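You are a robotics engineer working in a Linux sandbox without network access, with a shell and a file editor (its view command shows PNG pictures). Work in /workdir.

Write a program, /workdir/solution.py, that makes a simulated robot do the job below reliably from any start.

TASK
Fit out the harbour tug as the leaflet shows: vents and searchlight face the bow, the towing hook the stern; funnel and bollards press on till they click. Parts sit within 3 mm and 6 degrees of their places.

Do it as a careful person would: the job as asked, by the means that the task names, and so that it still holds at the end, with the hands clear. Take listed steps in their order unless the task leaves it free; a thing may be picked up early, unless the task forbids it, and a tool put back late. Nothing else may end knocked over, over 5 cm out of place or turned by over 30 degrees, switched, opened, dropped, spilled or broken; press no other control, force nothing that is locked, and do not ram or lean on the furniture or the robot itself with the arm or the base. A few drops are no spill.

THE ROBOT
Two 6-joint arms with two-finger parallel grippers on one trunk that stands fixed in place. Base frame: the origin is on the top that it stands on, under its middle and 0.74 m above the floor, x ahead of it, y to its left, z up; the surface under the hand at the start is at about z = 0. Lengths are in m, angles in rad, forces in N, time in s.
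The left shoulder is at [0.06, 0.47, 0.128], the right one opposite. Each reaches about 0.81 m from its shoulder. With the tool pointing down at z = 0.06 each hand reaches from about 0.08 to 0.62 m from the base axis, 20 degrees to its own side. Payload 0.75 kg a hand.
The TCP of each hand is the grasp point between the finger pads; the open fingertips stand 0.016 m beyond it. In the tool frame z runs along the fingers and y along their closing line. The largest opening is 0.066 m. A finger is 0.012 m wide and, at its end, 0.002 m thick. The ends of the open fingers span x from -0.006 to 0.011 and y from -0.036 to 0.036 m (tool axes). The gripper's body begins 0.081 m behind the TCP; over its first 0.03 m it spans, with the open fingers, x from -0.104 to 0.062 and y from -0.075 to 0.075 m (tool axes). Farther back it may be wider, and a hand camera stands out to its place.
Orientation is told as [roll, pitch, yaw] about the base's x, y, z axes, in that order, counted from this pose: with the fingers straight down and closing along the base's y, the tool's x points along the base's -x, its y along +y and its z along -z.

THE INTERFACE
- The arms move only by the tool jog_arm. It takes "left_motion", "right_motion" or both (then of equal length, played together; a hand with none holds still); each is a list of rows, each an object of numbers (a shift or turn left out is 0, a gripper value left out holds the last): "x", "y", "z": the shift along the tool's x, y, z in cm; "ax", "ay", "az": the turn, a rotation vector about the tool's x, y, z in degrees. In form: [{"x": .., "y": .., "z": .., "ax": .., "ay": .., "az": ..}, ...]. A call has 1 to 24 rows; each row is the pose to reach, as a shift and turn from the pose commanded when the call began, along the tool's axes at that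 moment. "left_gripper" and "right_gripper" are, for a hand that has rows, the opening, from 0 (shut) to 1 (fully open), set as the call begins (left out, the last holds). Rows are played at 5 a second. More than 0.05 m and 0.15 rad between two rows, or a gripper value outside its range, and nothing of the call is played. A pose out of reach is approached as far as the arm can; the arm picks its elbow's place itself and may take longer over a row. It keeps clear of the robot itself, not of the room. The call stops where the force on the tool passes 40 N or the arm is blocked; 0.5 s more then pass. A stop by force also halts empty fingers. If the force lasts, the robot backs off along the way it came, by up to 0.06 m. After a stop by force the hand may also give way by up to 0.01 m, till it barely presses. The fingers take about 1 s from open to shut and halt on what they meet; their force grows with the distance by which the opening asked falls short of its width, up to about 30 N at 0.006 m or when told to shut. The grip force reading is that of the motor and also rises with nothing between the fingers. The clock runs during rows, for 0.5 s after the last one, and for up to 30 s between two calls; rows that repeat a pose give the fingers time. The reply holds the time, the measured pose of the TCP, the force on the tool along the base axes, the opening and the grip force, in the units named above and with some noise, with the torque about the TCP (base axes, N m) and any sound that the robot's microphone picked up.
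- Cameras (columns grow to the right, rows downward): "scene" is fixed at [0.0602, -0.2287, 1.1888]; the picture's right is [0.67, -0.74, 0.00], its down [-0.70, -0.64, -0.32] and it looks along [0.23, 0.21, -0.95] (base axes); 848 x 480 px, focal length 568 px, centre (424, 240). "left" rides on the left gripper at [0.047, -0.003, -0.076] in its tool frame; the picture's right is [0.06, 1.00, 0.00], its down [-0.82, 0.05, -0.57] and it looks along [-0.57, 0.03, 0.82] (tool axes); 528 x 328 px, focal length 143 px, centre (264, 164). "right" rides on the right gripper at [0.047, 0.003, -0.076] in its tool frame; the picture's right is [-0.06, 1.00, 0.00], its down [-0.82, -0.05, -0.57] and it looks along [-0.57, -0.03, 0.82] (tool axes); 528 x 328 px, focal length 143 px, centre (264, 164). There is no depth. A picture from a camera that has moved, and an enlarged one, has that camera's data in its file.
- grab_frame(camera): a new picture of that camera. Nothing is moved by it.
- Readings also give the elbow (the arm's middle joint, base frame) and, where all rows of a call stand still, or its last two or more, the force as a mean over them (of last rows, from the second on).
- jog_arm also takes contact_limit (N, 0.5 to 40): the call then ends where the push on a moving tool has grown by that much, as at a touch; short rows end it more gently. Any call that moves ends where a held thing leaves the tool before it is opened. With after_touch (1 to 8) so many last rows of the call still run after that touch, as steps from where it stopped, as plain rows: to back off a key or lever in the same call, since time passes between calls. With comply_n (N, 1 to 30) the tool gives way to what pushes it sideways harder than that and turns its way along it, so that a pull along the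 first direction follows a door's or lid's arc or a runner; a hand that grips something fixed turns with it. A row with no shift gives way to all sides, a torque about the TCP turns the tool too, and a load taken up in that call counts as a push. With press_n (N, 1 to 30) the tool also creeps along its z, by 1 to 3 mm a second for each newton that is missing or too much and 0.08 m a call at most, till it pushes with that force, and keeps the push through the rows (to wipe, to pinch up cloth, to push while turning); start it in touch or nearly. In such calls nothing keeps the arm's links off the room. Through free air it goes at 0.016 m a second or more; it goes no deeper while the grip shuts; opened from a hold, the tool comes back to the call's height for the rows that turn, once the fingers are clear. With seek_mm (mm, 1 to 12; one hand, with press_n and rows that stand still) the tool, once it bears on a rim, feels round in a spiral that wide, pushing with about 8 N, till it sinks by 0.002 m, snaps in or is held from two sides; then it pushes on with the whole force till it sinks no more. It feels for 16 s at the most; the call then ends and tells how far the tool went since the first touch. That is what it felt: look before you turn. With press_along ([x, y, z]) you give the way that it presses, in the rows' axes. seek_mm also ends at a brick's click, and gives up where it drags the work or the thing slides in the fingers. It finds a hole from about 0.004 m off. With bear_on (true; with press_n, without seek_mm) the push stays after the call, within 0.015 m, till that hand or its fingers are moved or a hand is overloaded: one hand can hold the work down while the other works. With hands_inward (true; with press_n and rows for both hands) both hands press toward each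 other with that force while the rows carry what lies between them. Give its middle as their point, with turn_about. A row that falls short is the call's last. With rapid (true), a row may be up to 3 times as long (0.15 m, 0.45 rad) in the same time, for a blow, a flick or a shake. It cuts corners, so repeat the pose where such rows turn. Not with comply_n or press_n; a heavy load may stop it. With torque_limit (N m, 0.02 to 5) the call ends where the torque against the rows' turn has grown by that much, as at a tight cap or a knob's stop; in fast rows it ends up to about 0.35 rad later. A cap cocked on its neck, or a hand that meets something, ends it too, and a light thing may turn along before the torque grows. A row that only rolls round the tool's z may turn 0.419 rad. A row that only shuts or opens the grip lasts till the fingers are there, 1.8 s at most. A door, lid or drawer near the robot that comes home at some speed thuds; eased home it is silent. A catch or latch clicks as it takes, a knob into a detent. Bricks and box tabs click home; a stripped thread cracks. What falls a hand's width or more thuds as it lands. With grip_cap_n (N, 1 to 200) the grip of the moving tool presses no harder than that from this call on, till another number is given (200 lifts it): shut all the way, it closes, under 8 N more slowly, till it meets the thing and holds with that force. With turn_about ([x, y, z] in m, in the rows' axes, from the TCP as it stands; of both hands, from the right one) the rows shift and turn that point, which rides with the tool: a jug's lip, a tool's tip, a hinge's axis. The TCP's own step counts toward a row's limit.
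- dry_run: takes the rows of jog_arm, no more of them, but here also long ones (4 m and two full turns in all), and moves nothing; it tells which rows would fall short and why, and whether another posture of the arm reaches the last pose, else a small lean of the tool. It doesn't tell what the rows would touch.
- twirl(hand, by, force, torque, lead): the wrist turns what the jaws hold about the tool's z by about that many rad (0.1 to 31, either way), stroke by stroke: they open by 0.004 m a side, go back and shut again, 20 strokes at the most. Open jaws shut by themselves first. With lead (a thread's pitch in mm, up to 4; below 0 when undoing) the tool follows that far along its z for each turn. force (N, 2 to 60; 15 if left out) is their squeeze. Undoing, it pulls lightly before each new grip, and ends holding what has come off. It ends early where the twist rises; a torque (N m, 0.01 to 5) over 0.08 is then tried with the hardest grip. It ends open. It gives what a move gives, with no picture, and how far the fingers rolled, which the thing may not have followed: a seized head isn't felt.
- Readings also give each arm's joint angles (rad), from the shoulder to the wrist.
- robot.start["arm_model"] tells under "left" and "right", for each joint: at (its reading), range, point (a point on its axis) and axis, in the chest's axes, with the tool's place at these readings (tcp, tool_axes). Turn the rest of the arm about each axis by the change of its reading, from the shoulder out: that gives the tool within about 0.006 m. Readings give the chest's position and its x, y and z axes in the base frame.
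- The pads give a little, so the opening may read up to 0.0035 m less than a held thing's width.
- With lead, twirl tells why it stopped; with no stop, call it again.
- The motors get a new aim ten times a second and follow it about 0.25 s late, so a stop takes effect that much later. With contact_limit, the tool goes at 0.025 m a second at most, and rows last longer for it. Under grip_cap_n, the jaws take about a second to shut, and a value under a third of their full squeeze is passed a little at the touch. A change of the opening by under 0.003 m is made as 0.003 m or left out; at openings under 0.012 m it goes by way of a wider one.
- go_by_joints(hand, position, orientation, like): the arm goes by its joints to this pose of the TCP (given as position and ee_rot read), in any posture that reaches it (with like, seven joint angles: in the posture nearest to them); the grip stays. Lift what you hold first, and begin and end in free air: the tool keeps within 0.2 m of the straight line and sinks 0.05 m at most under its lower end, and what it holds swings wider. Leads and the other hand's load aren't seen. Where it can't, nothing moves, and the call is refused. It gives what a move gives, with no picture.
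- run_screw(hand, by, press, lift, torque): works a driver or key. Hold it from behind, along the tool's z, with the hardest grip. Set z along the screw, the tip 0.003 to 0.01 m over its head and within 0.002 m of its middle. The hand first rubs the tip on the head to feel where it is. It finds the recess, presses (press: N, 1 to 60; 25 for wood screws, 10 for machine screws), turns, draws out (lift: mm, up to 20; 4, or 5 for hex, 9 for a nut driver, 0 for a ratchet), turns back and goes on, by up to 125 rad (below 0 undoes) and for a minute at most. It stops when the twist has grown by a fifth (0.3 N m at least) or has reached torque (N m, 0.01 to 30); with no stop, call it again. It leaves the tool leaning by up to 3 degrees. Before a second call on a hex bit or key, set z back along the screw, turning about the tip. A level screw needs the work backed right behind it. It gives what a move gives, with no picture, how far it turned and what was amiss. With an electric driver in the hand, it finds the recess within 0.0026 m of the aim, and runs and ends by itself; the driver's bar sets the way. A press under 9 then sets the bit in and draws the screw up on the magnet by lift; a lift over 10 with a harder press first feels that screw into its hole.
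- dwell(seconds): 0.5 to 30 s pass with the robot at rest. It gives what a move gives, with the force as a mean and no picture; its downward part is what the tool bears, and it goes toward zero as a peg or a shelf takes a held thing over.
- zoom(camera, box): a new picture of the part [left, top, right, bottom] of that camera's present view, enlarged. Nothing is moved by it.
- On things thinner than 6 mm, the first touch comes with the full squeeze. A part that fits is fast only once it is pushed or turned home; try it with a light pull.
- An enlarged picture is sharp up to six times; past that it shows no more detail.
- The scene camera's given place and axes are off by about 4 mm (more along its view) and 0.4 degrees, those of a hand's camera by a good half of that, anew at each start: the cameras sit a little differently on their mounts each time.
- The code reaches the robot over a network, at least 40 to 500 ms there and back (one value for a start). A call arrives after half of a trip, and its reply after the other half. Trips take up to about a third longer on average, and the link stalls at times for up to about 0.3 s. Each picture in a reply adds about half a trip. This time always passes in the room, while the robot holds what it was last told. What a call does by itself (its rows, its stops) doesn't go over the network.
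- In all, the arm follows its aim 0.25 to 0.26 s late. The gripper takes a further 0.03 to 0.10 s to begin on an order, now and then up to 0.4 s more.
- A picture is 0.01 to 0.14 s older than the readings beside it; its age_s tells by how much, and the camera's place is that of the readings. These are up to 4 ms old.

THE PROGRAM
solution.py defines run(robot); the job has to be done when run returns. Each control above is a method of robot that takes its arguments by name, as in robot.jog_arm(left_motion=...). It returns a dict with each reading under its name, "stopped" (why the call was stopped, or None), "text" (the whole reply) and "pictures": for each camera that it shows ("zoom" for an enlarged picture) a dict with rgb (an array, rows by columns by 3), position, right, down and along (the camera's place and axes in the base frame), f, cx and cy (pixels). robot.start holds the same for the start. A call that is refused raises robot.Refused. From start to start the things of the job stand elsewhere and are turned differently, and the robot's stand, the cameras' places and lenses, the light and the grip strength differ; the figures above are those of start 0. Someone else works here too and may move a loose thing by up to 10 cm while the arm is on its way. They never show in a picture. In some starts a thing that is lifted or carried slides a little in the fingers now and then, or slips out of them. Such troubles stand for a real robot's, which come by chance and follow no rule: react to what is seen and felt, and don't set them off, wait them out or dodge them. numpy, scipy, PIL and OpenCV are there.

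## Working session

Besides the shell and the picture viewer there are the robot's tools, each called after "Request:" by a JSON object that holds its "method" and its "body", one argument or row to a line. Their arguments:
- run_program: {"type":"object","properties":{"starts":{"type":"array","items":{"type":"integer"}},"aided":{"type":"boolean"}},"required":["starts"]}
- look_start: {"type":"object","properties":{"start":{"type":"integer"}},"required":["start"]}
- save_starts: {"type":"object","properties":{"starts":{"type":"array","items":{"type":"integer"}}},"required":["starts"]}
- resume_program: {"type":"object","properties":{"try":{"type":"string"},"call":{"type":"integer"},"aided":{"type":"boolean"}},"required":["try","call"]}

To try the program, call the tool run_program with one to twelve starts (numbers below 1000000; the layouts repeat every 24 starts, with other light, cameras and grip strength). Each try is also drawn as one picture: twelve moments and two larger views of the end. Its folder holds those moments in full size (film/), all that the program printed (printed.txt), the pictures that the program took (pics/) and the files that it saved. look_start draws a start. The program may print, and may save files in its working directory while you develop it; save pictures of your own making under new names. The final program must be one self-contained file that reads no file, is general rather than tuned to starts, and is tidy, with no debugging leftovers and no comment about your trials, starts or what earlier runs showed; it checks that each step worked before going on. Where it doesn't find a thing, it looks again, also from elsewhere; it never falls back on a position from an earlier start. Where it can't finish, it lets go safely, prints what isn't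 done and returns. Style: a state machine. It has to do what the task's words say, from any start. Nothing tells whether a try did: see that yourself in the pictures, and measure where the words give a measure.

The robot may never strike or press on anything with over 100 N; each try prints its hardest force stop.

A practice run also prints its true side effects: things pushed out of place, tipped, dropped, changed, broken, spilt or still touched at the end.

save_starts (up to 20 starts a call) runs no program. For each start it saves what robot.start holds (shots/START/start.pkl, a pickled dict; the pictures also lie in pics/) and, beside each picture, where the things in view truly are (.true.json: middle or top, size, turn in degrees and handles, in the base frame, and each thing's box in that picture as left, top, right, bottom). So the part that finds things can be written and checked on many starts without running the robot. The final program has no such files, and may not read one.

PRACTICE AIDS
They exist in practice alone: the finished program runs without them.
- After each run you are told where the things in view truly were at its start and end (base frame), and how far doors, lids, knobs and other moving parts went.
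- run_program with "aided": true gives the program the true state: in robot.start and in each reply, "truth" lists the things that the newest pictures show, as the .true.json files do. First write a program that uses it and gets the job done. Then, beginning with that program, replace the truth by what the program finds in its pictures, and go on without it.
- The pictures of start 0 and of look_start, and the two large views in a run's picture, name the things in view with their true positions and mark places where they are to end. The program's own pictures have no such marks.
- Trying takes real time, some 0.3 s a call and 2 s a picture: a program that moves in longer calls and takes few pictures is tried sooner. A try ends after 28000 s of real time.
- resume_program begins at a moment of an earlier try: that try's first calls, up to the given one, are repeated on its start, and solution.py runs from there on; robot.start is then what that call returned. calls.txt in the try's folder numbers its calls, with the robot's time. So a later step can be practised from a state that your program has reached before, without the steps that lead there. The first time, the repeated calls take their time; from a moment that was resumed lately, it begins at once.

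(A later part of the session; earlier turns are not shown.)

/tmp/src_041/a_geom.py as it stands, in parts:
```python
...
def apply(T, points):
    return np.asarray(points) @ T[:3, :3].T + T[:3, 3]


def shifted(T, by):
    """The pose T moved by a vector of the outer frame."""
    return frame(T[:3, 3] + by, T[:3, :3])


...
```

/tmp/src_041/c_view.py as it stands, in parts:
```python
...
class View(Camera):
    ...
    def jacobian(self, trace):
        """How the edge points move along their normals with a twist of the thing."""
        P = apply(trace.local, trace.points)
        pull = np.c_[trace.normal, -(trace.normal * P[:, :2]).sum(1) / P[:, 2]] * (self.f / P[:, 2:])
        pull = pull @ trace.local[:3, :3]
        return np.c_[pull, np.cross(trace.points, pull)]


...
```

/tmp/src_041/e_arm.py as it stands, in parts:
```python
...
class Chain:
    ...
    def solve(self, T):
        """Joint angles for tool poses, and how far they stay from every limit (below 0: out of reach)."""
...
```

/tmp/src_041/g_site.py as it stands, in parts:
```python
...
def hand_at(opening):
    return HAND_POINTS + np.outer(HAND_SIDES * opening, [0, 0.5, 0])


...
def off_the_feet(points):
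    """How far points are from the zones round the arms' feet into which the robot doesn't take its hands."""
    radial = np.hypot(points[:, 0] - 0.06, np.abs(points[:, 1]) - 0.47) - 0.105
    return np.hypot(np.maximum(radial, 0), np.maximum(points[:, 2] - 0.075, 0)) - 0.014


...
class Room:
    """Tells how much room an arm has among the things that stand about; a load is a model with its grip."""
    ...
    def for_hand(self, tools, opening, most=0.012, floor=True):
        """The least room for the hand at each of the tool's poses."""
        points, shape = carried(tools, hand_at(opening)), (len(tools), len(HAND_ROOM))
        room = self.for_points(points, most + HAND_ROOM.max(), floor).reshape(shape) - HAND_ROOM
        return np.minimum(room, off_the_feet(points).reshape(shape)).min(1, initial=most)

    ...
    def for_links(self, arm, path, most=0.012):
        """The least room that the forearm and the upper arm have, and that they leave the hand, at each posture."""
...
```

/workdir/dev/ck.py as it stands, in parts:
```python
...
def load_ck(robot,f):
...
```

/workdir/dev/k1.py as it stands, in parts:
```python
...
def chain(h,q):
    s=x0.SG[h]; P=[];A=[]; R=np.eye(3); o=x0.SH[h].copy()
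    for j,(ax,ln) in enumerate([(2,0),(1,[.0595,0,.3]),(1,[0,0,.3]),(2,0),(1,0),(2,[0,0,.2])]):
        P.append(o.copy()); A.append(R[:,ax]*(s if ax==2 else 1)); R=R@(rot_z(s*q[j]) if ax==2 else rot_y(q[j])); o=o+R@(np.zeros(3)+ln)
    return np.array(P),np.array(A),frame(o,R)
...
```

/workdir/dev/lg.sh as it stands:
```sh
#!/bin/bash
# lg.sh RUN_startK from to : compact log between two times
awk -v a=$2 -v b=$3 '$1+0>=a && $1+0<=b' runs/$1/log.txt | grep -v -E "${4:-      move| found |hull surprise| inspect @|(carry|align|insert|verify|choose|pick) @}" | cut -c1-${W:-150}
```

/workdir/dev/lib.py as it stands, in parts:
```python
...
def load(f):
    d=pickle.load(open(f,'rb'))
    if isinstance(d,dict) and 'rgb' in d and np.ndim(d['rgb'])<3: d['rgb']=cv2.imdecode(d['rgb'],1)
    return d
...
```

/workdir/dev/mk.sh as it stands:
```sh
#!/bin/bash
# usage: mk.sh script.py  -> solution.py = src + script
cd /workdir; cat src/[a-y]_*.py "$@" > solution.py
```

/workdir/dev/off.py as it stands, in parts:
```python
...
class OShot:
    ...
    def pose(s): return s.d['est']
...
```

```bash
cd /workdir && dev/mk.sh && grep -n "def for_hand" -B22 -A48 src/g_site.py; grep -n -i "shoulder\|PLINTH\|arm_base\|def hand_at" src/d_things.py src/g_site.py src/j_plan.py | head -20; grep -h "STOP" runs/0{29,30,31,34,35}_*/log.txt | grep -v "held thing" | cut -c1-200
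```

```text
219-    def learn_from_fingers(self, shot):
220-        """Corrects the estimate of a camera's mount by where its picture shows the fingers."""
221-        errors, T = self.rig.errors, shot.tool()
222-        reach = np.zeros((6, len(errors.values)))
223-        reach[:, Errors.BLOCKS[shot.camera]][:, -6:] = -adjoint(shot.arm.lens())
224-        doubt = reach @ errors.cov @ reach.T + spread(0.3, 0.1)
225-        fit = locate(finger_model(shot.opening), shot.view.put(shot.pose()), T, doubt)
226-        if fit.support > 0.5:
227-            errors.learn(reach, doubt, to_twist(inverse(T) @ fit.pose), fit.cov)
228-        return fit
229-
230-
231-class Room:
232-    """Tells how much room an arm has among the things that stand about; a load is a model with its grip."""
233-
234-    def __init__(self, solids):
235-        self.cover = Cover(solids, with_berths=True)
236-
237-    def for_points(self, points, most=0.02, floor=True):
238-        distance = self.cover.distance(points, most)
239-        return np.minimum(distance, points[:, 2] + 1.2 * MM) if floor else distance
240-
241:    def for_hand(self, tools, opening, most=0.012, floor=True):
242-        """The least room for the hand at each of the tool's poses."""
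243-        points, shape = carried(tools, hand_at(opening)), (len(tools), len(HAND_ROOM))
244-        room = self.for_points(points, most + HAND_ROOM.max(), floor).reshape(shape) - HAND_ROOM
245-        return np.minimum(room, off_the_feet(points).reshape(shape)).min(1, initial=most)
246-
247-    def roughly_for_hand(self, tools, openings):
248-        """The same from a few points on the hand only, with an opening for each pose."""
249-        points = carried(tools, HAND_POINTS[HAND_MARKS]).reshape(len(tools), len(HAND_MARKS), 3)
250-        points += np.outer(openings / 2, HAND_SIDES[HAND_MARKS])[..., None] * tools[:, None, :3, 1]
251-        points, shape = points.reshape(-1, 3), points.shape[:2]
252-        room = self.for_points(points, 0.012).reshape(shape) - HAND_ROOM[HAND_MARKS]
253-        return np.minimum(room, off_the_feet(points).reshape(shape)).min(1)
254-
255-    def for_load(self, poses, model, most=0.012, floor=True):
256-        return self.for_points(carried(poses, model.points[::3]), most, floor).reshape(len(poses), -1).min(1)
257-
258-    def for_links(self, arm, path, most=0.012):
259-        """The least room that the forearm and the upper arm have, and that they leave the hand, at each posture."""
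260-        places, _, tools = arm.chain.links(path)
261-        upper, fore = np.linspace(places[:, 1], places[:, 2], 11), np.linspace(places[:, 2], places[:, 3], 11)
262-        points = np.r_[upper[6:], fore]
263-        room = self.for_points(points.reshape(-1, 3), most + 0.04).reshape(len(points), -1).min(0) - 0.04
264-        hand = carried(tools, HAND_CORNERS).reshape(len(path), -1, 1, 3)
265-        for link, radius in ((upper, 0.045), (fore[:-1], 0.028)):
266-            room = np.minimum(room, np.linalg.norm(hand - link.swapaxes(0, 1)[:, None], axis=-1).min((1, 2)) - radius)
267-        return room
268-
269-    def along(self, arm, path, opening, load=None, most=0.012):
270-        """The least room for the arm and its load at each posture."""
271-        tools = arm.chain.pose(path)
272-        room = np.minimum(self.for_hand(tools, opening, most), self.for_links(arm, path, most))
273-        return np.minimum(room, self.for_load(tools @ load[1], load[0], most)) if load else room
274-
275-
276-class Router:
277-    """Finds ways for an arm that keep the wanted room, or gain it on leaving the postures at their ends."""
278-
279-    def __init__(self, room, arm, ends, opening, load, wanted):
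280-        self.room, self.arm, self.ends, self.hand, self.wanted = room, arm, np.array(ends), (opening, load, wanted), wanted
281-        self.rooms, self.places = room.along(arm, self.ends, *self.hand), arm.chain.pose(self.ends)[:, :3, 3]
282-
283-    def leg(self, a, b):
284-        """Joint angles along the direct way between two postures, or None if it isn't free."""
285-        path = np.linspace(a, b, int(np.abs(b - a) @ [25, 25, 18, 9, 9, 5]) + 2)
286-        away = np.linalg.norm(self.arm.chain.pose(path)[:, None, :3, 3] - self.places, axis=2)
287-        needed = np.minimum((self.rooms + 10 * self.wanted * away).min(1), self.wanted) - 2 * MM
288-        return path if a is b or (self.room.along(self.arm, path, *self.hand) > needed).all() else None
289-
src/g_site.py:23:def hand_at(opening):
 826.0    STOP jog_arm stopped in row 10 (left hand): the force on the tool passed its limit at 40 N (the readings are from after the stop); the commanded pose is now the measured one
 867.0    STOP jog_arm stopped in row 9 (left hand): the force on the tool passed its limit at 40 N (the readings are from after the stop); the commanded pose is now the measured one
 915.0    STOP jog_arm stopped in row 11 (left hand): the force on the tool passed its limit at 40 N (the readings are from after the stop); the commanded pose is now the measured one
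 682.3    STOP jog_arm stopped in row 10 (left hand): the force on the tool passed its limit at 40 N (the readings are from after the stop); the commanded pose is now the measured one
 301.3    STOP jog_arm stopped in row 8 (right hand): the force on the tool passed its limit at 40 N (the readings are from after the stop); the commanded pose is now the measured one
 278.7    STOP jog_arm stopped in row 9 (right hand): the force on the tool passed its limit at 40 N (the readings are from after the stop); the commanded pose is now the measured one
```

```bash
cd /workdir && sed -n 1,60p src/g_site.py; grep -n "def solids" -A22 src/g_site.py; grep -n "class Cover" -A45 src/*.py | cut -d- -f3- | head -70; for f in runs/0{29,30,31,34,35}_*/events.txt; do grep -H "TROUBLE.*40 N" $f | cut -c1-90; done
```

```text
# ---------------------------------------------------------------- what stands where


def hand_points():
    """Points on the hand with shut fingers, the room that each needs, and the finger (+1, -1) that it rides on."""
    sets = [(np.r_[solid.skin(15 * MM)[0], solid.corners], 6 * MM, 0) for solid in HAND_BODY]
    for k, solid in enumerate(finger_solids(0.0)):
        pitch, room = ((3.2, 0.0), (6.0, 1.0), (11.0, 3.0))[k % 3]
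        rim = np.linspace(solid.rings[0], np.roll(solid.rings[0], 1, 0), 4).reshape(-1, 3)
        sets.append((np.r_[solid.skin(pitch * MM)[0], rim], room * MM, 1 if k < 3 else -1))
    return [np.concatenate(column) for column in zip(*[
        (points, np.full(len(points), room), np.full(len(points), side)) for points, room, side in sets])]


HAND_POINTS, HAND_ROOM, HAND_SIDES = hand_points()
HAND_CORNERS = np.concatenate([solid.corners for solid in HAND_BODY[:3]])
HAND_MARKS = np.unique(cKDTree(HAND_POINTS).query(
    [share * corner + (1 - share) * other for solid in HAND_BODY[:3] + finger_solids(0.0)
     for corner, other in zip(*solid.rings) for share in (0, 0.5, 1)])[1])


def hand_at(opening):
    return HAND_POINTS + np.outer(HAND_SIDES * opening, [0, 0.5, 0])


def arm_solids(arm, q, opening):
    places, axes, tool = arm.chain.links(q)
    placed = [(solid, tool) for solid in HAND_BODY + finger_solids(opening)]
    for start, end in (places[1:3], places[2:4]):
        along = unit(end - start)
        placed.append((LINK, frame(start, np.c_[np.cross(axes[1], along), axes[1], along])))
    return placed


def off_the_feet(points):
    """How far points are from the zones round the arms' feet into which the robot doesn't take its hands."""
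    radial = np.hypot(points[:, 0] - 0.06, np.abs(points[:, 1]) - 0.47) - 0.105
    return np.hypot(np.maximum(radial, 0), np.maximum(points[:, 2] - 0.075, 0)) - 0.014


def carried(poses, points):
    """Points of a moving frame at each of its poses, in one list."""
    return (points @ np.swapaxes(poses[:, :3, :3], 1, 2) + poses[:, None, :3, 3]).reshape(-1, 3)


class Thing:
    """A part of the kit; its pose is in the base frame, and cov is the doubt about it in its own."""

    def __init__(self, kind, pose, cov):
        self.kind, self.model, self.pose, self.cov = kind, kind.model, pose, cov
        self.slot, self.holder, self.grip = None, None, None
        self.sure, self.shown, self.eyes = False, 1.0, []
        self.moves, self.vetted = 0, False
        self.votes = np.zeros(len(kind.facings))

    def face_as_seen(self):
        """Turns the pose to the facing for which the pictures have given most votes."""
        best = self.votes.argmax()
        self.pose, self.votes = self.pose @ self.kind.facings[best], np.roll(self.votes, -best)
130:    def solids(self, but=(), until=None):
131-        """Everything that stands about, except the things or models named, or will once a slot's turn has come."""
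132-        placed = list(self.standing)
133-        for slot in self.slots[:self.slots.index(until) if until else 0]:
134-            if not slot.thing:
135-                placed += slot.kind.model.placed(self.place_of(slot))
136-        if self.hull_start is not None and HULL not in but:
137-            placed += HULL.placed(self.hull())
138-        if self.leaflet is not None and LEAFLET not in but:
139-            placed += LEAFLET.placed(self.leaflet)
140-        for thing in self.things:
141-            if thing not in but and not thing.holder:
142-                placed += thing.model.placed(thing.pose)
143-        return placed
144-
145-    def blockers(self, shot, but=()):
146-        """What may block the sight in a picture, except the things or models named."""
147-        blockers = self.solids(but)
148-        for arm, posture in shot.postures.items():
149-            blockers += arm_solids(arm, *posture)
150-        if shot.arm:
151-            tool, load = shot.tool(), shot.arm.load
152-            blockers += [(solid, tool) for solid in finger_solids(shot.opening)]
src/b_shape.py:88:class Cover:
    """Convex bodies in one frame, which may hide things or stand in the way."""

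    def __init__(self, placed, with_berths=False):
        self.planes, low, high = [], [], []
        for solid, T in placed:
            normals, corners, berth = solid.normals @ T[:3, :3].T, apply(T, solid.corners), solid.berth * with_berths
            self.planes.append(np.c_[normals, solid.offsets + berth + normals @ T[:3, 3]].astype(np.float32))
            low.append(corners.min(0) - solid.radius - berth)
            high.append(corners.max(0) + solid.radius + berth)
        self.low, self.high = np.reshape(low, (-1, 3)), np.reshape(high, (-1, 3))

    def hides(self, points, eye, margin=0.0, own=None):
        """Which of the points the eye can't see; own numbers the body that each point lies on."""
        hidden, sights = np.zeros(len(points), bool), np.float32(points - eye)
        centres, radii = (self.low + self.high) / 2 - eye, np.linalg.norm(self.high - self.low, axis=1) / 2 + margin
        grazing = np.sqrt(np.maximum((centres ** 2).sum(1) - radii ** 2, 0)) - (np.linalg.norm(centres, axis=1) < radii)
        passed = np.float32(centres) @ (sights / np.linalg.norm(sights, axis=1)[:, None]).T > np.float32(grazing)[:, None]
        if own is not None:
            passed &= own != np.arange(len(radii))[:, None]
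        for k in np.nonzero(passed.any(1))[0]:
            rays = np.nonzero(passed[k] & ~hidden)[0]
            normals, limit = self.planes[k][:, :3], self.planes[k][:, 3:] + np.float32(margin)
            near = normals @ points[rays].T.astype(np.float32) - limit
            drop = near - (normals @ eye[:, None].astype(np.float32) - limit)
            falling = drop > 0
            cross = near / np.where(falling, drop, np.minimum(drop, -1e-9))
            enter, leave = np.where(falling, cross, 0).max(0, initial=0), np.where(falling, 1, cross).min(0, initial=1)
            hidden[rays] = enter < leave
        return hidden

    def distance(self, points, most):
        """At least how far each point is from the bodies, told up to most."""
        distance = np.full(len(points), most, np.float32)
        points = np.ascontiguousarray(points.T, np.float32)
        low, high = points.min(1, initial=np.inf), points.max(1, initial=-np.inf)
        for k in np.nonzero(((self.low - most < high) & (self.high + most > low)).all(1))[0]:
            boxed = np.maximum(self.low[k, :, None] - points, points - self.high[k, :, None]).max(0)
            near = np.nonzero(boxed < distance)[0]
            planed = (self.planes[k][:, :3] @ points[:, near] - self.planes[k][:, 3:]).max(0)
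            distance[near] = np.minimum(distance[near], np.maximum(planed, boxed[near]))
        return distance


class Model:
    """A rigid thing made of solids, of lines drawn on them, and of bulk whose edges aren't looked for."""
runs/030_start1010/events.txt:826s TROUBLE press funnel stopped in row 10 (left hand): the
runs/030_start1010/events.txt:867s TROUBLE press funnel stopped in row 9 (left hand): the 
runs/030_start1010/events.txt:915s TROUBLE press funnel stopped in row 11 (left hand): the
runs/031_start1021/events.txt:682s TROUBLE press bollard stopped in row 10 (left hand): th
runs/035_start2018/events.txt:301s TROUBLE press radio receiver stopped in row 8 (right ha
runs/035_start2019/events.txt:279s TROUBLE press radio receiver stopped in row 9 (right ha
```

```bash
cd /workdir && grep -n "standing" src/*.py | head; grep -n "^HAND_BODY" -A12 src/d_things.py; grep -n "^FIXTURES\|^STAND\|^LINK\|^FOOT\|def robot\|def fixtures" -A10 src/d_things.py | head -50; head -20 dev/pv2.py
```

```text
src/d_things.py:205:def standing_things():
src/g_site.py:87:        self.standing, self.slots, self.unseen = standing_things(), kit_slots(), np.zeros((0, 3))
src/g_site.py:132:        placed = list(self.standing)
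217:HAND_BODY = [block(54, 152, -112, -81, x=1.5), block(86, 52, -150, -88, x=-63), block(44, 32, -105, -69, x=42),
218-             block(62, 72, -230, -112)]
219-LINK = block(76, 84, -35, 335)
219:LINK = block(76, 84, -35, 335)
# pv2.py RUN:CK ... : zoomed plan views round the hull
from off import *
def draw(site,S=1500,mark=(),extra=()):
    c=site.hull()[:2,3]; im=np.full((int(.36*S),int(.62*S),3),235,np.uint8); px=lambda p:np.int32(np.c_[(c[1]+.31-p[:,1])*S,(c[0]+.27-p[:,0])*S])
    for s,T in site.solids(site.things):
        P=apply(T,s.corners); cv2.polylines(im,[cv2.convexHull(px(P))],True,(150,150,150) if P[:,2].max()>.03 else (0,140,220))
    for t in site.things:
        for s in t.model.solids: cv2.polylines(im,[cv2.convexHull(px(apply(t.pose,s.corners)))],True,(0,0,255) if t in mark else (90,0,0))
        cv2.putText(im,t.kind.name.split()[-1][:4],tuple(map(int,px(t.middle()[None])[0]+[10,-10])),0,.4,(0,110,0))
    for P,col in extra: cv2.polylines(im,[px(P)],False,col,2)
    return im
if __name__=='__main__':
    ims=[]
    for a in sys.argv[1:]:
        r,n=a.split(':'); site=ck(r,int(n)).site; im=draw(site); cv2.putText(im,a,(5,20),0,.6,(0,0,0),1); ims.append(im)
        for t in site.loose():
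            if t.middle()[0]>site.hull()[0,3] and abs(t.middle()[1]-site.hull()[1,3])<.3: print(a,t.kind.name,(t.middle()*1e3).round())
    cv2.imwrite('t1.png',np.concatenate([np.concatenate(ims[k:k+2],1) for k in range(0,len(ims),2)],0))
```

```bash
cd /workdir && sed -n 205,216p src/d_things.py; cat > dev/s7.py <<'E'
from off import *
import glob
f=sorted(glob.glob('runs/038_start2035/ck/0*_choose.pkl'))[0]
job=load_ck(None,f)[0]; site=job.site; arm=job.rig.arms['left']
q=np.array([1.333,-0.253,2.525,-0.049,1.274,0.045]); T=arm.chain.pose(q); print(T.round(3).tolist())
room=Room(site.standing)
for dz in (-.027,-.015,0,.01):
    t=shifted(T,dz*UP); qq=arm.chain.solve(t)[0]
    P=apply(t,hand_at(.011)); r=np.hypot(P[:,0]-.06,P[:,1]-.47); k=r.argmin()
    print(dz,'hand %.1f links %.1f'%(room.for_hand(t[None],.011,.05)[0]*1e3,room.for_links(arm,qq[None],.05)[0]*1e3),'min radial %.0f at z %.0f'%(r[k]*1e3,P[k,2]*1e3),(HAND_POINTS[k]*1e3).round(), 'feet %.1f'%(off_the_feet(P).min()*1e3), 'J', np.linalg.svd(arm.chain.jacobian(qq))[1][-1].round(3).tolist())
E
python3 dev/s7.py; cat runs/041_start2041/pics/647_zoom.json; cat runs/042_start2041/pics/657_left.json
```

```text
def standing_things():
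    """The camera's pole and the arms' feet, in the base frame."""
    pole = frame([0, 0, 0.09], rot_y(-17 * DEG))
    solids = [turned([(0, 104), (45, 104)], sides=12), turned([(45, 100), (100, 84)], sides=8),
              turned([(0, 52), (700, 52)], sides=8, place=pole)]
    for y in (470, -470):
        solids += [turned([(0, 212), (12, 212)], x=60, y=y, sides=12), turned([(12, 136), (85, 136)], x=60, y=y, sides=12),
                   turned([(85, 112), (165, 112)], x=60, y=y, sides=12), block(150, 124, 0, 65, x=-50, y=y)]
    return [(solid, np.eye(4)) for solid in solids]


HULL, LEAFLET = hull_model(), leaflet_model()
[[-0.246, 0.968, -0.048, 0.101], [0.887, 0.245, 0.392, 0.342], [0.391, 0.054, -0.919, 0.056], [0.0, 0.0, 0.0, 1.0]]
-0.027 hand 1.3 links 50.0 min radial 103 at z 117 [ 64. -16. -69.] feet 1.3 J 0.157
-0.015 hand 1.3 links 50.0 min radial 103 at z 129 [ 64. -16. -69.] feet 1.3 J 0.156
0 hand 1.3 links 50.0 min radial 103 at z 144 [ 64. -16. -69.] feet 1.3 J 0.154
0.01 hand 1.3 links 50.0 min radial 103 at z 154 [ 64. -16. -69.] feet 1.3 J 0.153
{"position": [0.0885, 0.3374, 0.1584], "right": [0.9563, 0.2812, 0.081], "down": [0.2594, -0.9426, 0.2103], "along": [0.1355, -0.18, -0.9742], "f": 470.3, "cx": 256.2, "cy": 315.4, "age_s": 0.071}{"position": [0.089, 0.3534, 0.1441], "right": [0.9513, 0.2983, 0.078], "down": [0.2768, -0.9377, 0.2099], "along": [0.1358, -0.1782, -0.9746], "f": 142.6, "cx": 264.0, "cy": 164.0, "age_s": 0.097}
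```

```bash
cd /workdir && for d in runs/0*_start*; do s=${d##*start}; if [ $((s%24)) -eq 1 ] && [ -f $d/log.txt ]; then grep -H -A12 "approach.*cowl vent.*\[ *\(9[6-9]\|10[0-2]\)\. *3[45]" $d/log.txt | grep "approach\|move\|STOP\|TEXT\|TROUBLE" | sed 's/runs.//;s/.log.txt//' | cut -c1-150; fi; done | tail -42; awk '$1>=800 && $1<=818' runs/041_start2041/calls.txt | awk '{printf "%s:%s:%s ", $1,$2,substr($4,1,2)}'
```

```text
024_start1: 934.8 approach @545 cowl vent left w9 [22d o26 c2.6 sk20|23d o17 c0.6] seat [101. 350.  20.]
024_start1- 942.4       move [-0.1 -0.9 -0.8  0.2  0.  -0.2]  
024_start1- 944.0       move [ 0.2 -0.7 -0.6 -0.1 -0.2  0.2]  
024_start1- 945.0       move [ 0.9 -0.3  0.7 -0.1 -0.2  0.2]  
024_start1- 946.5    STOP jog_arm stopped in row 1 (left hand): the force on the tool passed its limit at 67 N (the readings are from after the stop);
024_start1- 948.0 EVENT TROUBLE pick cowl vent the arm was stopped
025_start25: 792.0 approach @607 cowl vent left w9 [23d o26 c2.9 sk20|23d o17 c0.6] seat [100. 350.  20.]
025_start25- 800.9       move [ 0.1  0.5 -0.2 -0.1 -0.2 -0.2]  
025_start25- 801.9       move [ 1.2 -0.5  0.5 -0.1  0.  -0. ]  
025_start25- 802.9       move [ 0.3 -0.8 -0.3 -0.2  0.1  0.1]  
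025_start25- 808.7       move [-0.3  0.5  0.1 -0.  -0.   0.2]  
028_start49:1007.7 approach @625 cowl vent left w9 [22d o23 c3.3 sk14|23d o17 c0.6] seat [102. 350.  20.]
028_start49-1018.0       move [-1.1  0.2 -0.2  0.   0.1 -0.2]  
028_start49-1019.2       move [ 0.7  0.2  1.3 -0.  -0.1 -0.1]  
028_start49-1020.4       move [ 0.4 -0.3  0.3 -0.   0.1  0. ]  
028_start49-1026.5       move [ 0.5 -0.4 -0.   0.   0.1 -0.1]  
029_start73: 866.7 approach @621 cowl vent left w9 [23d o31 c2.4 sk14|23d o17 c0.6] seat [100. 349.  21.]
029_start73- 875.9       move [-0.5 -0.4 -0.9 -0.  -0.  -0.2]  
029_start73- 876.9       move [ 0.4 -0.4  1.4  0.1 -0.  -0.1]  
029_start73- 878.0       move [ 0.5 -0.   0.2  0.1  0.  -0.2]  
029_start73- 884.1       move [ 0.3 -0.4 -1.  -0.   0.1 -0.1]  
031_start1033: 808.8 approach @607 cowl vent left w9 [22d o31 c2.2 sk14|23d o17 c0.7] seat [102. 349.  21.]
031_start1033- 817.0       move [-0.4  0.1 -0.7  0.   0.  -0.3]  
031_start1033- 817.9       move [ 0.6 -1.5  0.8  0.  -0.1 -0.2]  
031_start1033- 818.9       move [ 0.5  0.4  0.4  0.  -0.  -0.1]  
031_start1033- 824.8       move [ 0.5  0.8 -0.8 -0.  -0.1 -0.1]  
035_start2017: 838.8 approach @641 cowl vent left w9 [22d o31 c2.7 sk14|23d o17 c0.6] seat [102. 350.  20.]
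035_start2017- 847.2       move [ 1.5  0.7 -0.1  0.2 -0.2 -0.2]  
035_start2017- 848.1       move [ 1.  -0.4  1.3  0.   0.1  0.1]  
035_start2017- 849.1       move [-0.4  0.4 -0.7  0.  -0.2  0.2]  
035_start2017- 855.1       move [ 0.1  0.7  1.6  0.2  0.1 -0.2]  
800:1289.6:jo 801:1290.7:jo 802:1292.1:jo 803:1293.5:jo 804:1293.8:zo 805:1295.0:jo 806:1296.0:jo 807:1297.0:jo 808:1298.4:jo 809:1299.7:jo 810:1300.2:zo 811:1301.4:jo 812:1302.5:go 813:1303.7:jo 814:1304.1:zo 815:1304.6:zo 816:1306.0:jo 817:1307.6:jo 818:1308.9:jo 
```

```bash
cd /workdir; W=220 dev/lg.sh 024_start1 934 975 "hull surprise| found " | head -30; python3 - <<'E'
import pickle,numpy as np
np.set_printoptions(precision=3,suppress=True,linewidth=200)
for r,a,b in (('024_start1',940,953),('035_start2017',846,857),('031_start1033',816,826),('029_start73',875,885)):
    for m in pickle.load(open(f'/workdir/runs/{r}/moves.pkl','rb')):
        if a<m['t']<b: print(r,m['t'],m['q'],m['force'])
E
```

```text
 934.8       move [0.2 1.2 0.1 0.1 0.1 0.2]  
 934.8 verify @542
 934.8    #188 confirm engine casing sup0.72 n266 tint0.86 sh0.66 s236 [-0.   0.1 -0.4 -0.  -0.  -0.2]
 934.8    #189 seated True cowl vent sup0.67 n223 tint0.67 sh1.00 s59 [-0.   0.1  0.1 -0.1  0.1  0.2]
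 934.8 choose @545
 934.8 plan_move @545
 934.8 approach @545 cowl vent left w9 [22d o26 c2.6 sk20|23d o17 c0.6] seat [101. 350.  20.]
 940.5    #190 confirm cowl vent sup0.77 n119 tint0.90 sh1.00 s87 [ 0.8 -1.   0.8 -0.4  0.   0.6]
 940.5 pick @547
 942.4       move [-0.1 -0.9 -0.8  0.2  0.  -0.2]  
 944.0       move [ 0.2 -0.7 -0.6 -0.1 -0.2  0.2]  
 945.0       move [ 0.9 -0.3  0.7 -0.1 -0.2  0.2]  
 946.5    STOP jog_arm stopped in row 1 (left hand): the force on the tool passed its limit at 67 N (the readings are from after the stop); the commanded pose is now the measured one
 948.0    grasp True cowl vent w 8.4 of 9.4
 948.0 EVENT TROUBLE pick cowl vent the arm was stopped
 948.0 recover @552
 952.6 carry @555
 958.7 align @557
 958.7    #191 grip sup0.74 n144 tint0.53 sh1.00 s40 [ 2.   0.1  0.8 -0.5  0.1  1.4] w 8.4
 958.7    #193 confirm engine casing sup0.78 n221 tint0.89 sh0.68 s247 [-0.4  0.7 -0.4 -0.1  0.  -0.2]
 958.7 insert @560
 962.1       move [ 0.7 -0.2  0.2 -0.1 -0.1  0. ]  
 963.2       move [-0.2  0.3 -0.4  0.2  0.2  0. ]  
 964.6       move [-0.3  0.6 -3.5  0.3  0.4  0.2] push 2 [2.2, -1.5, 5.6]
 964.6    bear 2.5 left -3.5 at [-0.5  0.8 -1.2  0.3  0.4  0.2]
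 966.3       move [ 0.  -0.  -0.9  0.1 -0.   0. ] push 7 [2.0, -2.4, 1.1]
 966.3    bear 7.0 left -0.9 at [-0.5  0.8 -1.   0.4  0.4  0.2]
 966.3    #194 grip sup0.81 n142 tint0.60 sh0.98 s44 [-0.   0.   0.   0.  -0.1  0.2] w 8.4
 966.3    TRY cowl vent True 1 [-0.5  0.8 -1.   0.5  0.3 -0. ] rise -0.9 lean 22
 968.0       move [-0.1 -0.   0.   0.1 -0.   0. ] push -0 [2.3, -1.5, -1.4]
024_start1 940.5 [ 1.357 -0.244  2.447 -0.046  1.342  0.155] [0.7, -1.9, 4.6]
024_start1 942.4 [ 1.347 -0.236  2.443 -0.044  1.341  0.152] [-0.7, 0.8, -6.3]
024_start1 944.0 [ 1.337 -0.196  2.535 -0.052  1.202  0.161] [-0.8, -1.8, 4.9]
024_start1 945.0 [ 1.328 -0.178  2.565 -0.056  1.156  0.157] [-0.2, -1.2, 4.8]
024_start1 951.4 [ 1.342 -0.254  2.431 -0.045  1.357  0.147] [1.0, 0.4, -6.8]
035_start2017 847.2 [ 1.345 -0.238  2.445 -0.049  1.344  0.051] [-0.8, -2.4, -3.5]
035_start2017 848.1 [ 1.332 -0.195  2.529 -0.05   1.214  0.05 ] [0.2, -1.3, 4.8]
035_start2017 849.1 [ 1.337 -0.17   2.567 -0.054  1.151  0.065] [0.5, -2.2, 4.8]
035_start2017 855.1 [ 1.333 -0.256  2.525 -0.051  1.281  0.043] [-0.1, 1.2, -7.0]
031_start1033 817.0 [ 1.348 -0.237  2.444 -0.043  1.344  0.049] [-1.0, 1.1, 2.5]
031_start1033 817.9 [ 1.336 -0.19   2.526 -0.052  1.216  0.052] [-0.6, -2.5, 4.4]
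031_start1033 818.9 [ 1.33  -0.172  2.562 -0.055  1.161  0.052] [-0.3, -2.2, 5.4]
031_start1033 824.8 [ 1.329 -0.251  2.529 -0.052  1.272  0.043] [1.2, 0.3, -6.7]
029_start73 875.9 [ 1.349 -0.236  2.443 -0.042  1.344  0.053] [0.9, -6.3, -2.7]
029_start73 876.9 [ 1.336 -0.196  2.528 -0.051  1.22   0.053] [-1.7, -1.1, 4.8]
029_start73 878.0 [ 1.331 -0.171  2.561 -0.054  1.162  0.053] [-0.6, -2.7, 5.0]
029_start73 884.1 [ 1.33  -0.248  2.525 -0.049  1.273  0.043] [0.6, 0.9, -6.7]
```

```bash
cd /workdir && cat > solution.py <<'E'
import numpy as np
def run(robot):
    def jog(tag, rows, **k):
        r = robot.jog_arm(left_motion=rows, **k)
        extra = [l for l in r["text"].split("\n") if not l.startswith(("time", "left", "right", "chest"))]
        print(tag, (np.array(r["left_position"]) * 1e3).round().tolist(), np.round(r["left_force"]).tolist(), round(r["left_grip_width"] * 1e3), str(extra)[:230] if extra else "")
        return r
    up = np.array([0.391, 0.054, -0.919]); inward = np.array([0.92, -0.06, 0.39])
    row = lambda v: dict(zip("xyz", map(float, v)))
    for k in range(5):
        jog("gentle", [{}] * 6, left_gripper=0, grip_cap_n=7)
        jog("full", [{}] * 3, left_gripper=0, grip_cap_n=200)
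        jog("lift", [row(up * 1.2), row(up * 2.4), row(up * 3.3)])
        jog("down", [row(-up * 1.2), row(-up * 2.4), row(-up * 3.3)])
        robot.jog_arm(left_motion=[{}] * 5, left_gripper=0.6)
        jog("in", [row(inward * 0.3)])
E
```

```text
(no output)
```

Request:
{"method": "resume_program", "body": {
  "try": "041_start2041",
  "call": 596
}}

```text
start 2041: the program ran to its end; ended at 1049 s after 30 calls; force stops 1, the hardest at 59 N; side effects: tugboat vent is still touched; picture: runs/044_start2041/film.png
truly, at the start (base frame, m): ballast weight middle [0.21, 0.341, 0.011], turned 164.0 degrees; drive motor middle [0.057, 0.148, 0.014], turned 134.0 degrees; battery pack middle [0.483, 0.123, 0.013], turned 29.0 degrees; radio receiver middle [0.287, 0.1, 0.011], turned -126.0 degrees; engine casing middle [0.414, 0.354, 0.023], turned 121.0 degrees; cowl vent middle [0.264, 0.341, 0.021], turned -173.0 degrees; cowl vent middle [0.099, 0.348, 0.021], turned 92.0 degrees; deckhouse middle [0.345, -0.263, 0.025], turned -85.0 degrees; wheelhouse middle [0.208, -0.11, 0.02], turned -124.0 degrees; wheelhouse roof middle [0.179, -0.309, 0.01], turned 26.0 degrees; tug searchlight middle [0.22, -0.022, 0.013], turned 93.0 degrees; mast middle [0.552, -0.3, 0.065], turned 1.0 degrees; anchor winch middle [0.429, -0.186, 0.015], turned 47.0 degrees; towing post middle [0.496, -0.016, 0.014], turned -146.0 degrees; lifeboat middle [0.228, 0.248, 0.013], turned 137.0 degrees; funnel middle [0.489, 0.043, 0.016], turned 155.0 degrees
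truly, at the end (base frame, m): ballast weight middle [0.37, 0.089, 0.077], turned -90.0 degrees; radio receiver middle [0.37, -0.013, 0.075], turned 90.0 degrees; engine casing middle [0.367, 0.108, 0.093], turned -90.0 degrees; cowl vent middle [0.401, 0.168, 0.086], turned -115.0 degrees; deckhouse middle [0.37, 0.007, 0.089], turned -90.0 degrees; wheelhouse middle [0.208, -0.11, 0.02], turned -124.0 degrees; wheelhouse roof middle [0.179, -0.309, 0.01], turned 26.0 degrees; tug searchlight middle [0.22, -0.022, 0.013], turned 93.0 degrees; mast middle [0.552, -0.3, 0.065], turned 1.0 degrees; anchor winch middle [0.37, -0.105, 0.093], turned 90.0 degrees; towing post middle [0.37, 0.174, 0.092], turned -90.0 degrees; lifeboat middle [0.376, 0.223, 0.096], turned -94.0 degrees; funnel middle [0.489, 0.043, 0.016], turned 155.0 degrees; deck bollard middle [0.41, -0.072, 0.089], turned 161.0 degrees; deck bollard middle [0.35, 0.219, 0.085], turned -97.0 degrees; deck bollard middle [0.407, 0.215, 0.089], turned -169.0 degrees
gentle [101.0, 344.0, 31.0] [0.0, -1.0, 5.0] 11 
full [101.0, 344.0, 31.0] [1.0, -1.0, 6.0] 11 
lift [100.0, 350.0, 59.0] [0.0, 0.0, -8.0] 11 
down [101.0, 343.0, 31.0] [-1.0, -2.0, 7.0] 11 
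in [100.0, 347.0, 29.0] [1.0, -8.0, -2.0] 39 
gentle [100.0, 348.0, 29.0] [1.0, -4.0, 0.0] 13 
full [100.0, 348.0, 29.0] [2.0, -4.0, 0.0] 12 
lift [99.0, 352.0, 59.0] [1.0, -0.0, -8.0] 12 
down [100.0, 346.0, 31.0] [1.0, -1.0, 5.0] 12 
in [99.0, 350.0, 30.0] [2.0, -8.0, -2.0] 39 
gentle [99.0, 350.0, 29.0] [0.0, -4.0, -0.0] 13 
full [99.0, 350.0, 29.0] [2.0, -6.0, 0.0] 12 
lift [98.0, 355.0, 59.0] [0.0, 1.0, -8.0] 12 
down [99.0, 349.0, 31.0] [0.0, -2.0, 5.0] 12 
in [98.0, 353.0, 29.0] [2.0, -8.0, -1.0] 39 
gentle [98.0, 353.0, 29.0] [3.0, -6.0, -0.0] 12 
full [98.0, 353.0, 29.0] [1.0, -8.0, -0.0] 12 
lift [97.0, 357.0, 59.0] [-1.0, -0.0, -8.0] 12 
down [98.0, 352.0, 30.0] [-0.0, -2.0, 5.0] 12 
in [98.0, 355.0, 29.0] [0.0, -6.0, -2.0] 39 
gentle [98.0, 355.0, 30.0] [1.0, -0.0, 5.0] 12 
full [98.0, 355.0, 30.0] [-0.0, -0.0, 7.0] 11 
lift [96.0, 361.0, 40.0] [-1.0, 1.0, -7.0] 11 
down [97.0, 355.0, 23.0] [-1.0, 2.0, 5.0] 7 ['stops so far: 1, the hardest at 59 N', 'stopped in row 3 (left hand): the force on the tool passed its limit at 59 N (the readings are from after the stop); the commanded pose is now the measured one']
in [99.0, 356.0, 24.0] [3.0, -8.0, 3.0] 39 ['stops so far: 1, the hardest at 59 N']
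```

```bash
cd /workdir && grep -h " approach @" runs/0{28,29,30,31,34,35}_*/log.txt | grep -o "@[0-9]* [a-z ]* \(left\|right\).* sk[0-9]*" | sed 's/@[0-9]* //;s/ \(left\|right\).* sk/ /' | awk '$NF>=8{$NF="";print}' | sort | uniq -c; cat > solution.py <<'E'
import numpy as np
def run(robot):
    def jog(tag, rows, **k):
        r = robot.jog_arm(left_motion=rows, **k)
        if r["stopped"] or "reach" in r["text"]:
            print(tag, (np.array(r["left_position"]) * 1e3).round().tolist(), np.round(r["left_force"]).tolist(), round(r["left_grip_width"] * 1e3), str(r["stopped"])[:90])
        return r
    up = np.array([0.391, 0.054, -0.919])
    row = lambda v: dict(zip("xyz", map(float, v)))
    turn = lambda v: dict(zip(("ax", "ay", "az"), map(float, v)))
    out = []
    for k in range(20):
        jog("gentle", [{}] * 6, left_gripper=0, grip_cap_n=7)
        jog("full", [{}] * 3, left_gripper=0, grip_cap_n=200)
        r = jog("lift", [row(up * 1.6), row(up * 3.2)])
        out.append((round(r["left_position"][2] * 1e3), round(r["left_grip_width"] * 1e3)))
        if r["stopped"]: break
        jog("down", [row(-up * 1.2), row(-up * 2.4), row(-up * 3.2)])
        robot.jog_arm(left_motion=[{}] * 5, left_gripper=0.6)
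        jog("turn", [turn(up * 8 * (-1) ** (k + 1)), turn(up * 16 * (-1) ** (k + 1))])
    print(out)
E
```

```text
      1 anchor winch 
     29 bollard 
     16 cowl vent 
      8 deckhouse 
      5 drive motor 
      2 engine casing 
      9 funnel 
     20 lifeboat 
      1 mast 
      4 radio receiver 
     12 searchlight 
     19 towing post 
      1 wheelhouse roof 
```

Request:
{"method": "resume_program", "body": {
  "try": "041_start2041",
  "call": 596
}}

```text
start 2041: the program ran to its end; ended at 1232 s after 120 calls; force stops 0; side effects: none; picture: runs/045_start2041/film.png
truly, at the start (base frame, m): ballast weight middle [0.21, 0.341, 0.011], turned 164.0 degrees; drive motor middle [0.057, 0.148, 0.014], turned 134.0 degrees; battery pack middle [0.483, 0.123, 0.013], turned 29.0 degrees; radio receiver middle [0.287, 0.1, 0.011], turned -126.0 degrees; engine casing middle [0.414, 0.354, 0.023], turned 121.0 degrees; cowl vent middle [0.264, 0.341, 0.021], turned -173.0 degrees; cowl vent middle [0.099, 0.348, 0.021], turned 92.0 degrees; deckhouse middle [0.345, -0.263, 0.025], turned -85.0 degrees; wheelhouse middle [0.208, -0.11, 0.02], turned -124.0 degrees; wheelhouse roof middle [0.179, -0.309, 0.01], turned 26.0 degrees; tug searchlight middle [0.22, -0.022, 0.013], turned 93.0 degrees; mast middle [0.552, -0.3, 0.065], turned 1.0 degrees; anchor winch middle [0.429, -0.186, 0.015], turned 47.0 degrees; towing post middle [0.496, -0.016, 0.014], turned -146.0 degrees; lifeboat middle [0.228, 0.248, 0.013], turned 137.0 degrees; funnel middle [0.489, 0.043, 0.016], turned 155.0 degrees
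truly, at the end (base frame, m): engine casing middle [0.367, 0.108, 0.093], turned -90.0 degrees; cowl vent middle [0.401, 0.168, 0.086], turned -115.0 degrees; cowl vent middle [0.102, 0.307, 0.021], turned 147.0 degrees; deckhouse middle [0.37, 0.007, 0.089], turned -90.0 degrees; wheelhouse middle [0.208, -0.11, 0.02], turned -124.0 degrees; wheelhouse roof middle [0.179, -0.309, 0.01], turned 26.0 degrees; tug searchlight middle [0.22, -0.022, 0.013], turned 93.0 degrees; mast middle [0.552, -0.3, 0.065], turned 1.0 degrees; anchor winch middle [0.37, -0.105, 0.093], turned 90.0 degrees; towing post middle [0.37, 0.174, 0.092], turned -90.0 degrees; lifeboat middle [0.376, 0.223, 0.096], turned -94.0 degrees; funnel middle [0.489, 0.043, 0.016], turned 155.0 degrees; deck bollard middle [0.41, -0.072, 0.089], turned 161.0 degrees; deck bollard middle [0.35, 0.219, 0.085], turned -97.0 degrees; deck bollard middle [0.407, 0.215, 0.089], turned -169.0 degrees; deck bollard middle [0.33, -0.072, 0.089], turned 1.0 degrees
[(58, 11), (58, 11), (57, 12), (58, 12), (58, 12), (58, 12), (58, 10), (57, 11), (58, 11), (58, 11), (57, 10), (58, 10), (58, 10), (58, 10), (58, 9), (58, 0), (58, 0), (58, 0), (58, 0), (58, 0)]
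```

```bash
cd /workdir && dev/mk.sh && cmp solution.py /tmp/solution_041.py && echo identical
```

```text
identical
```

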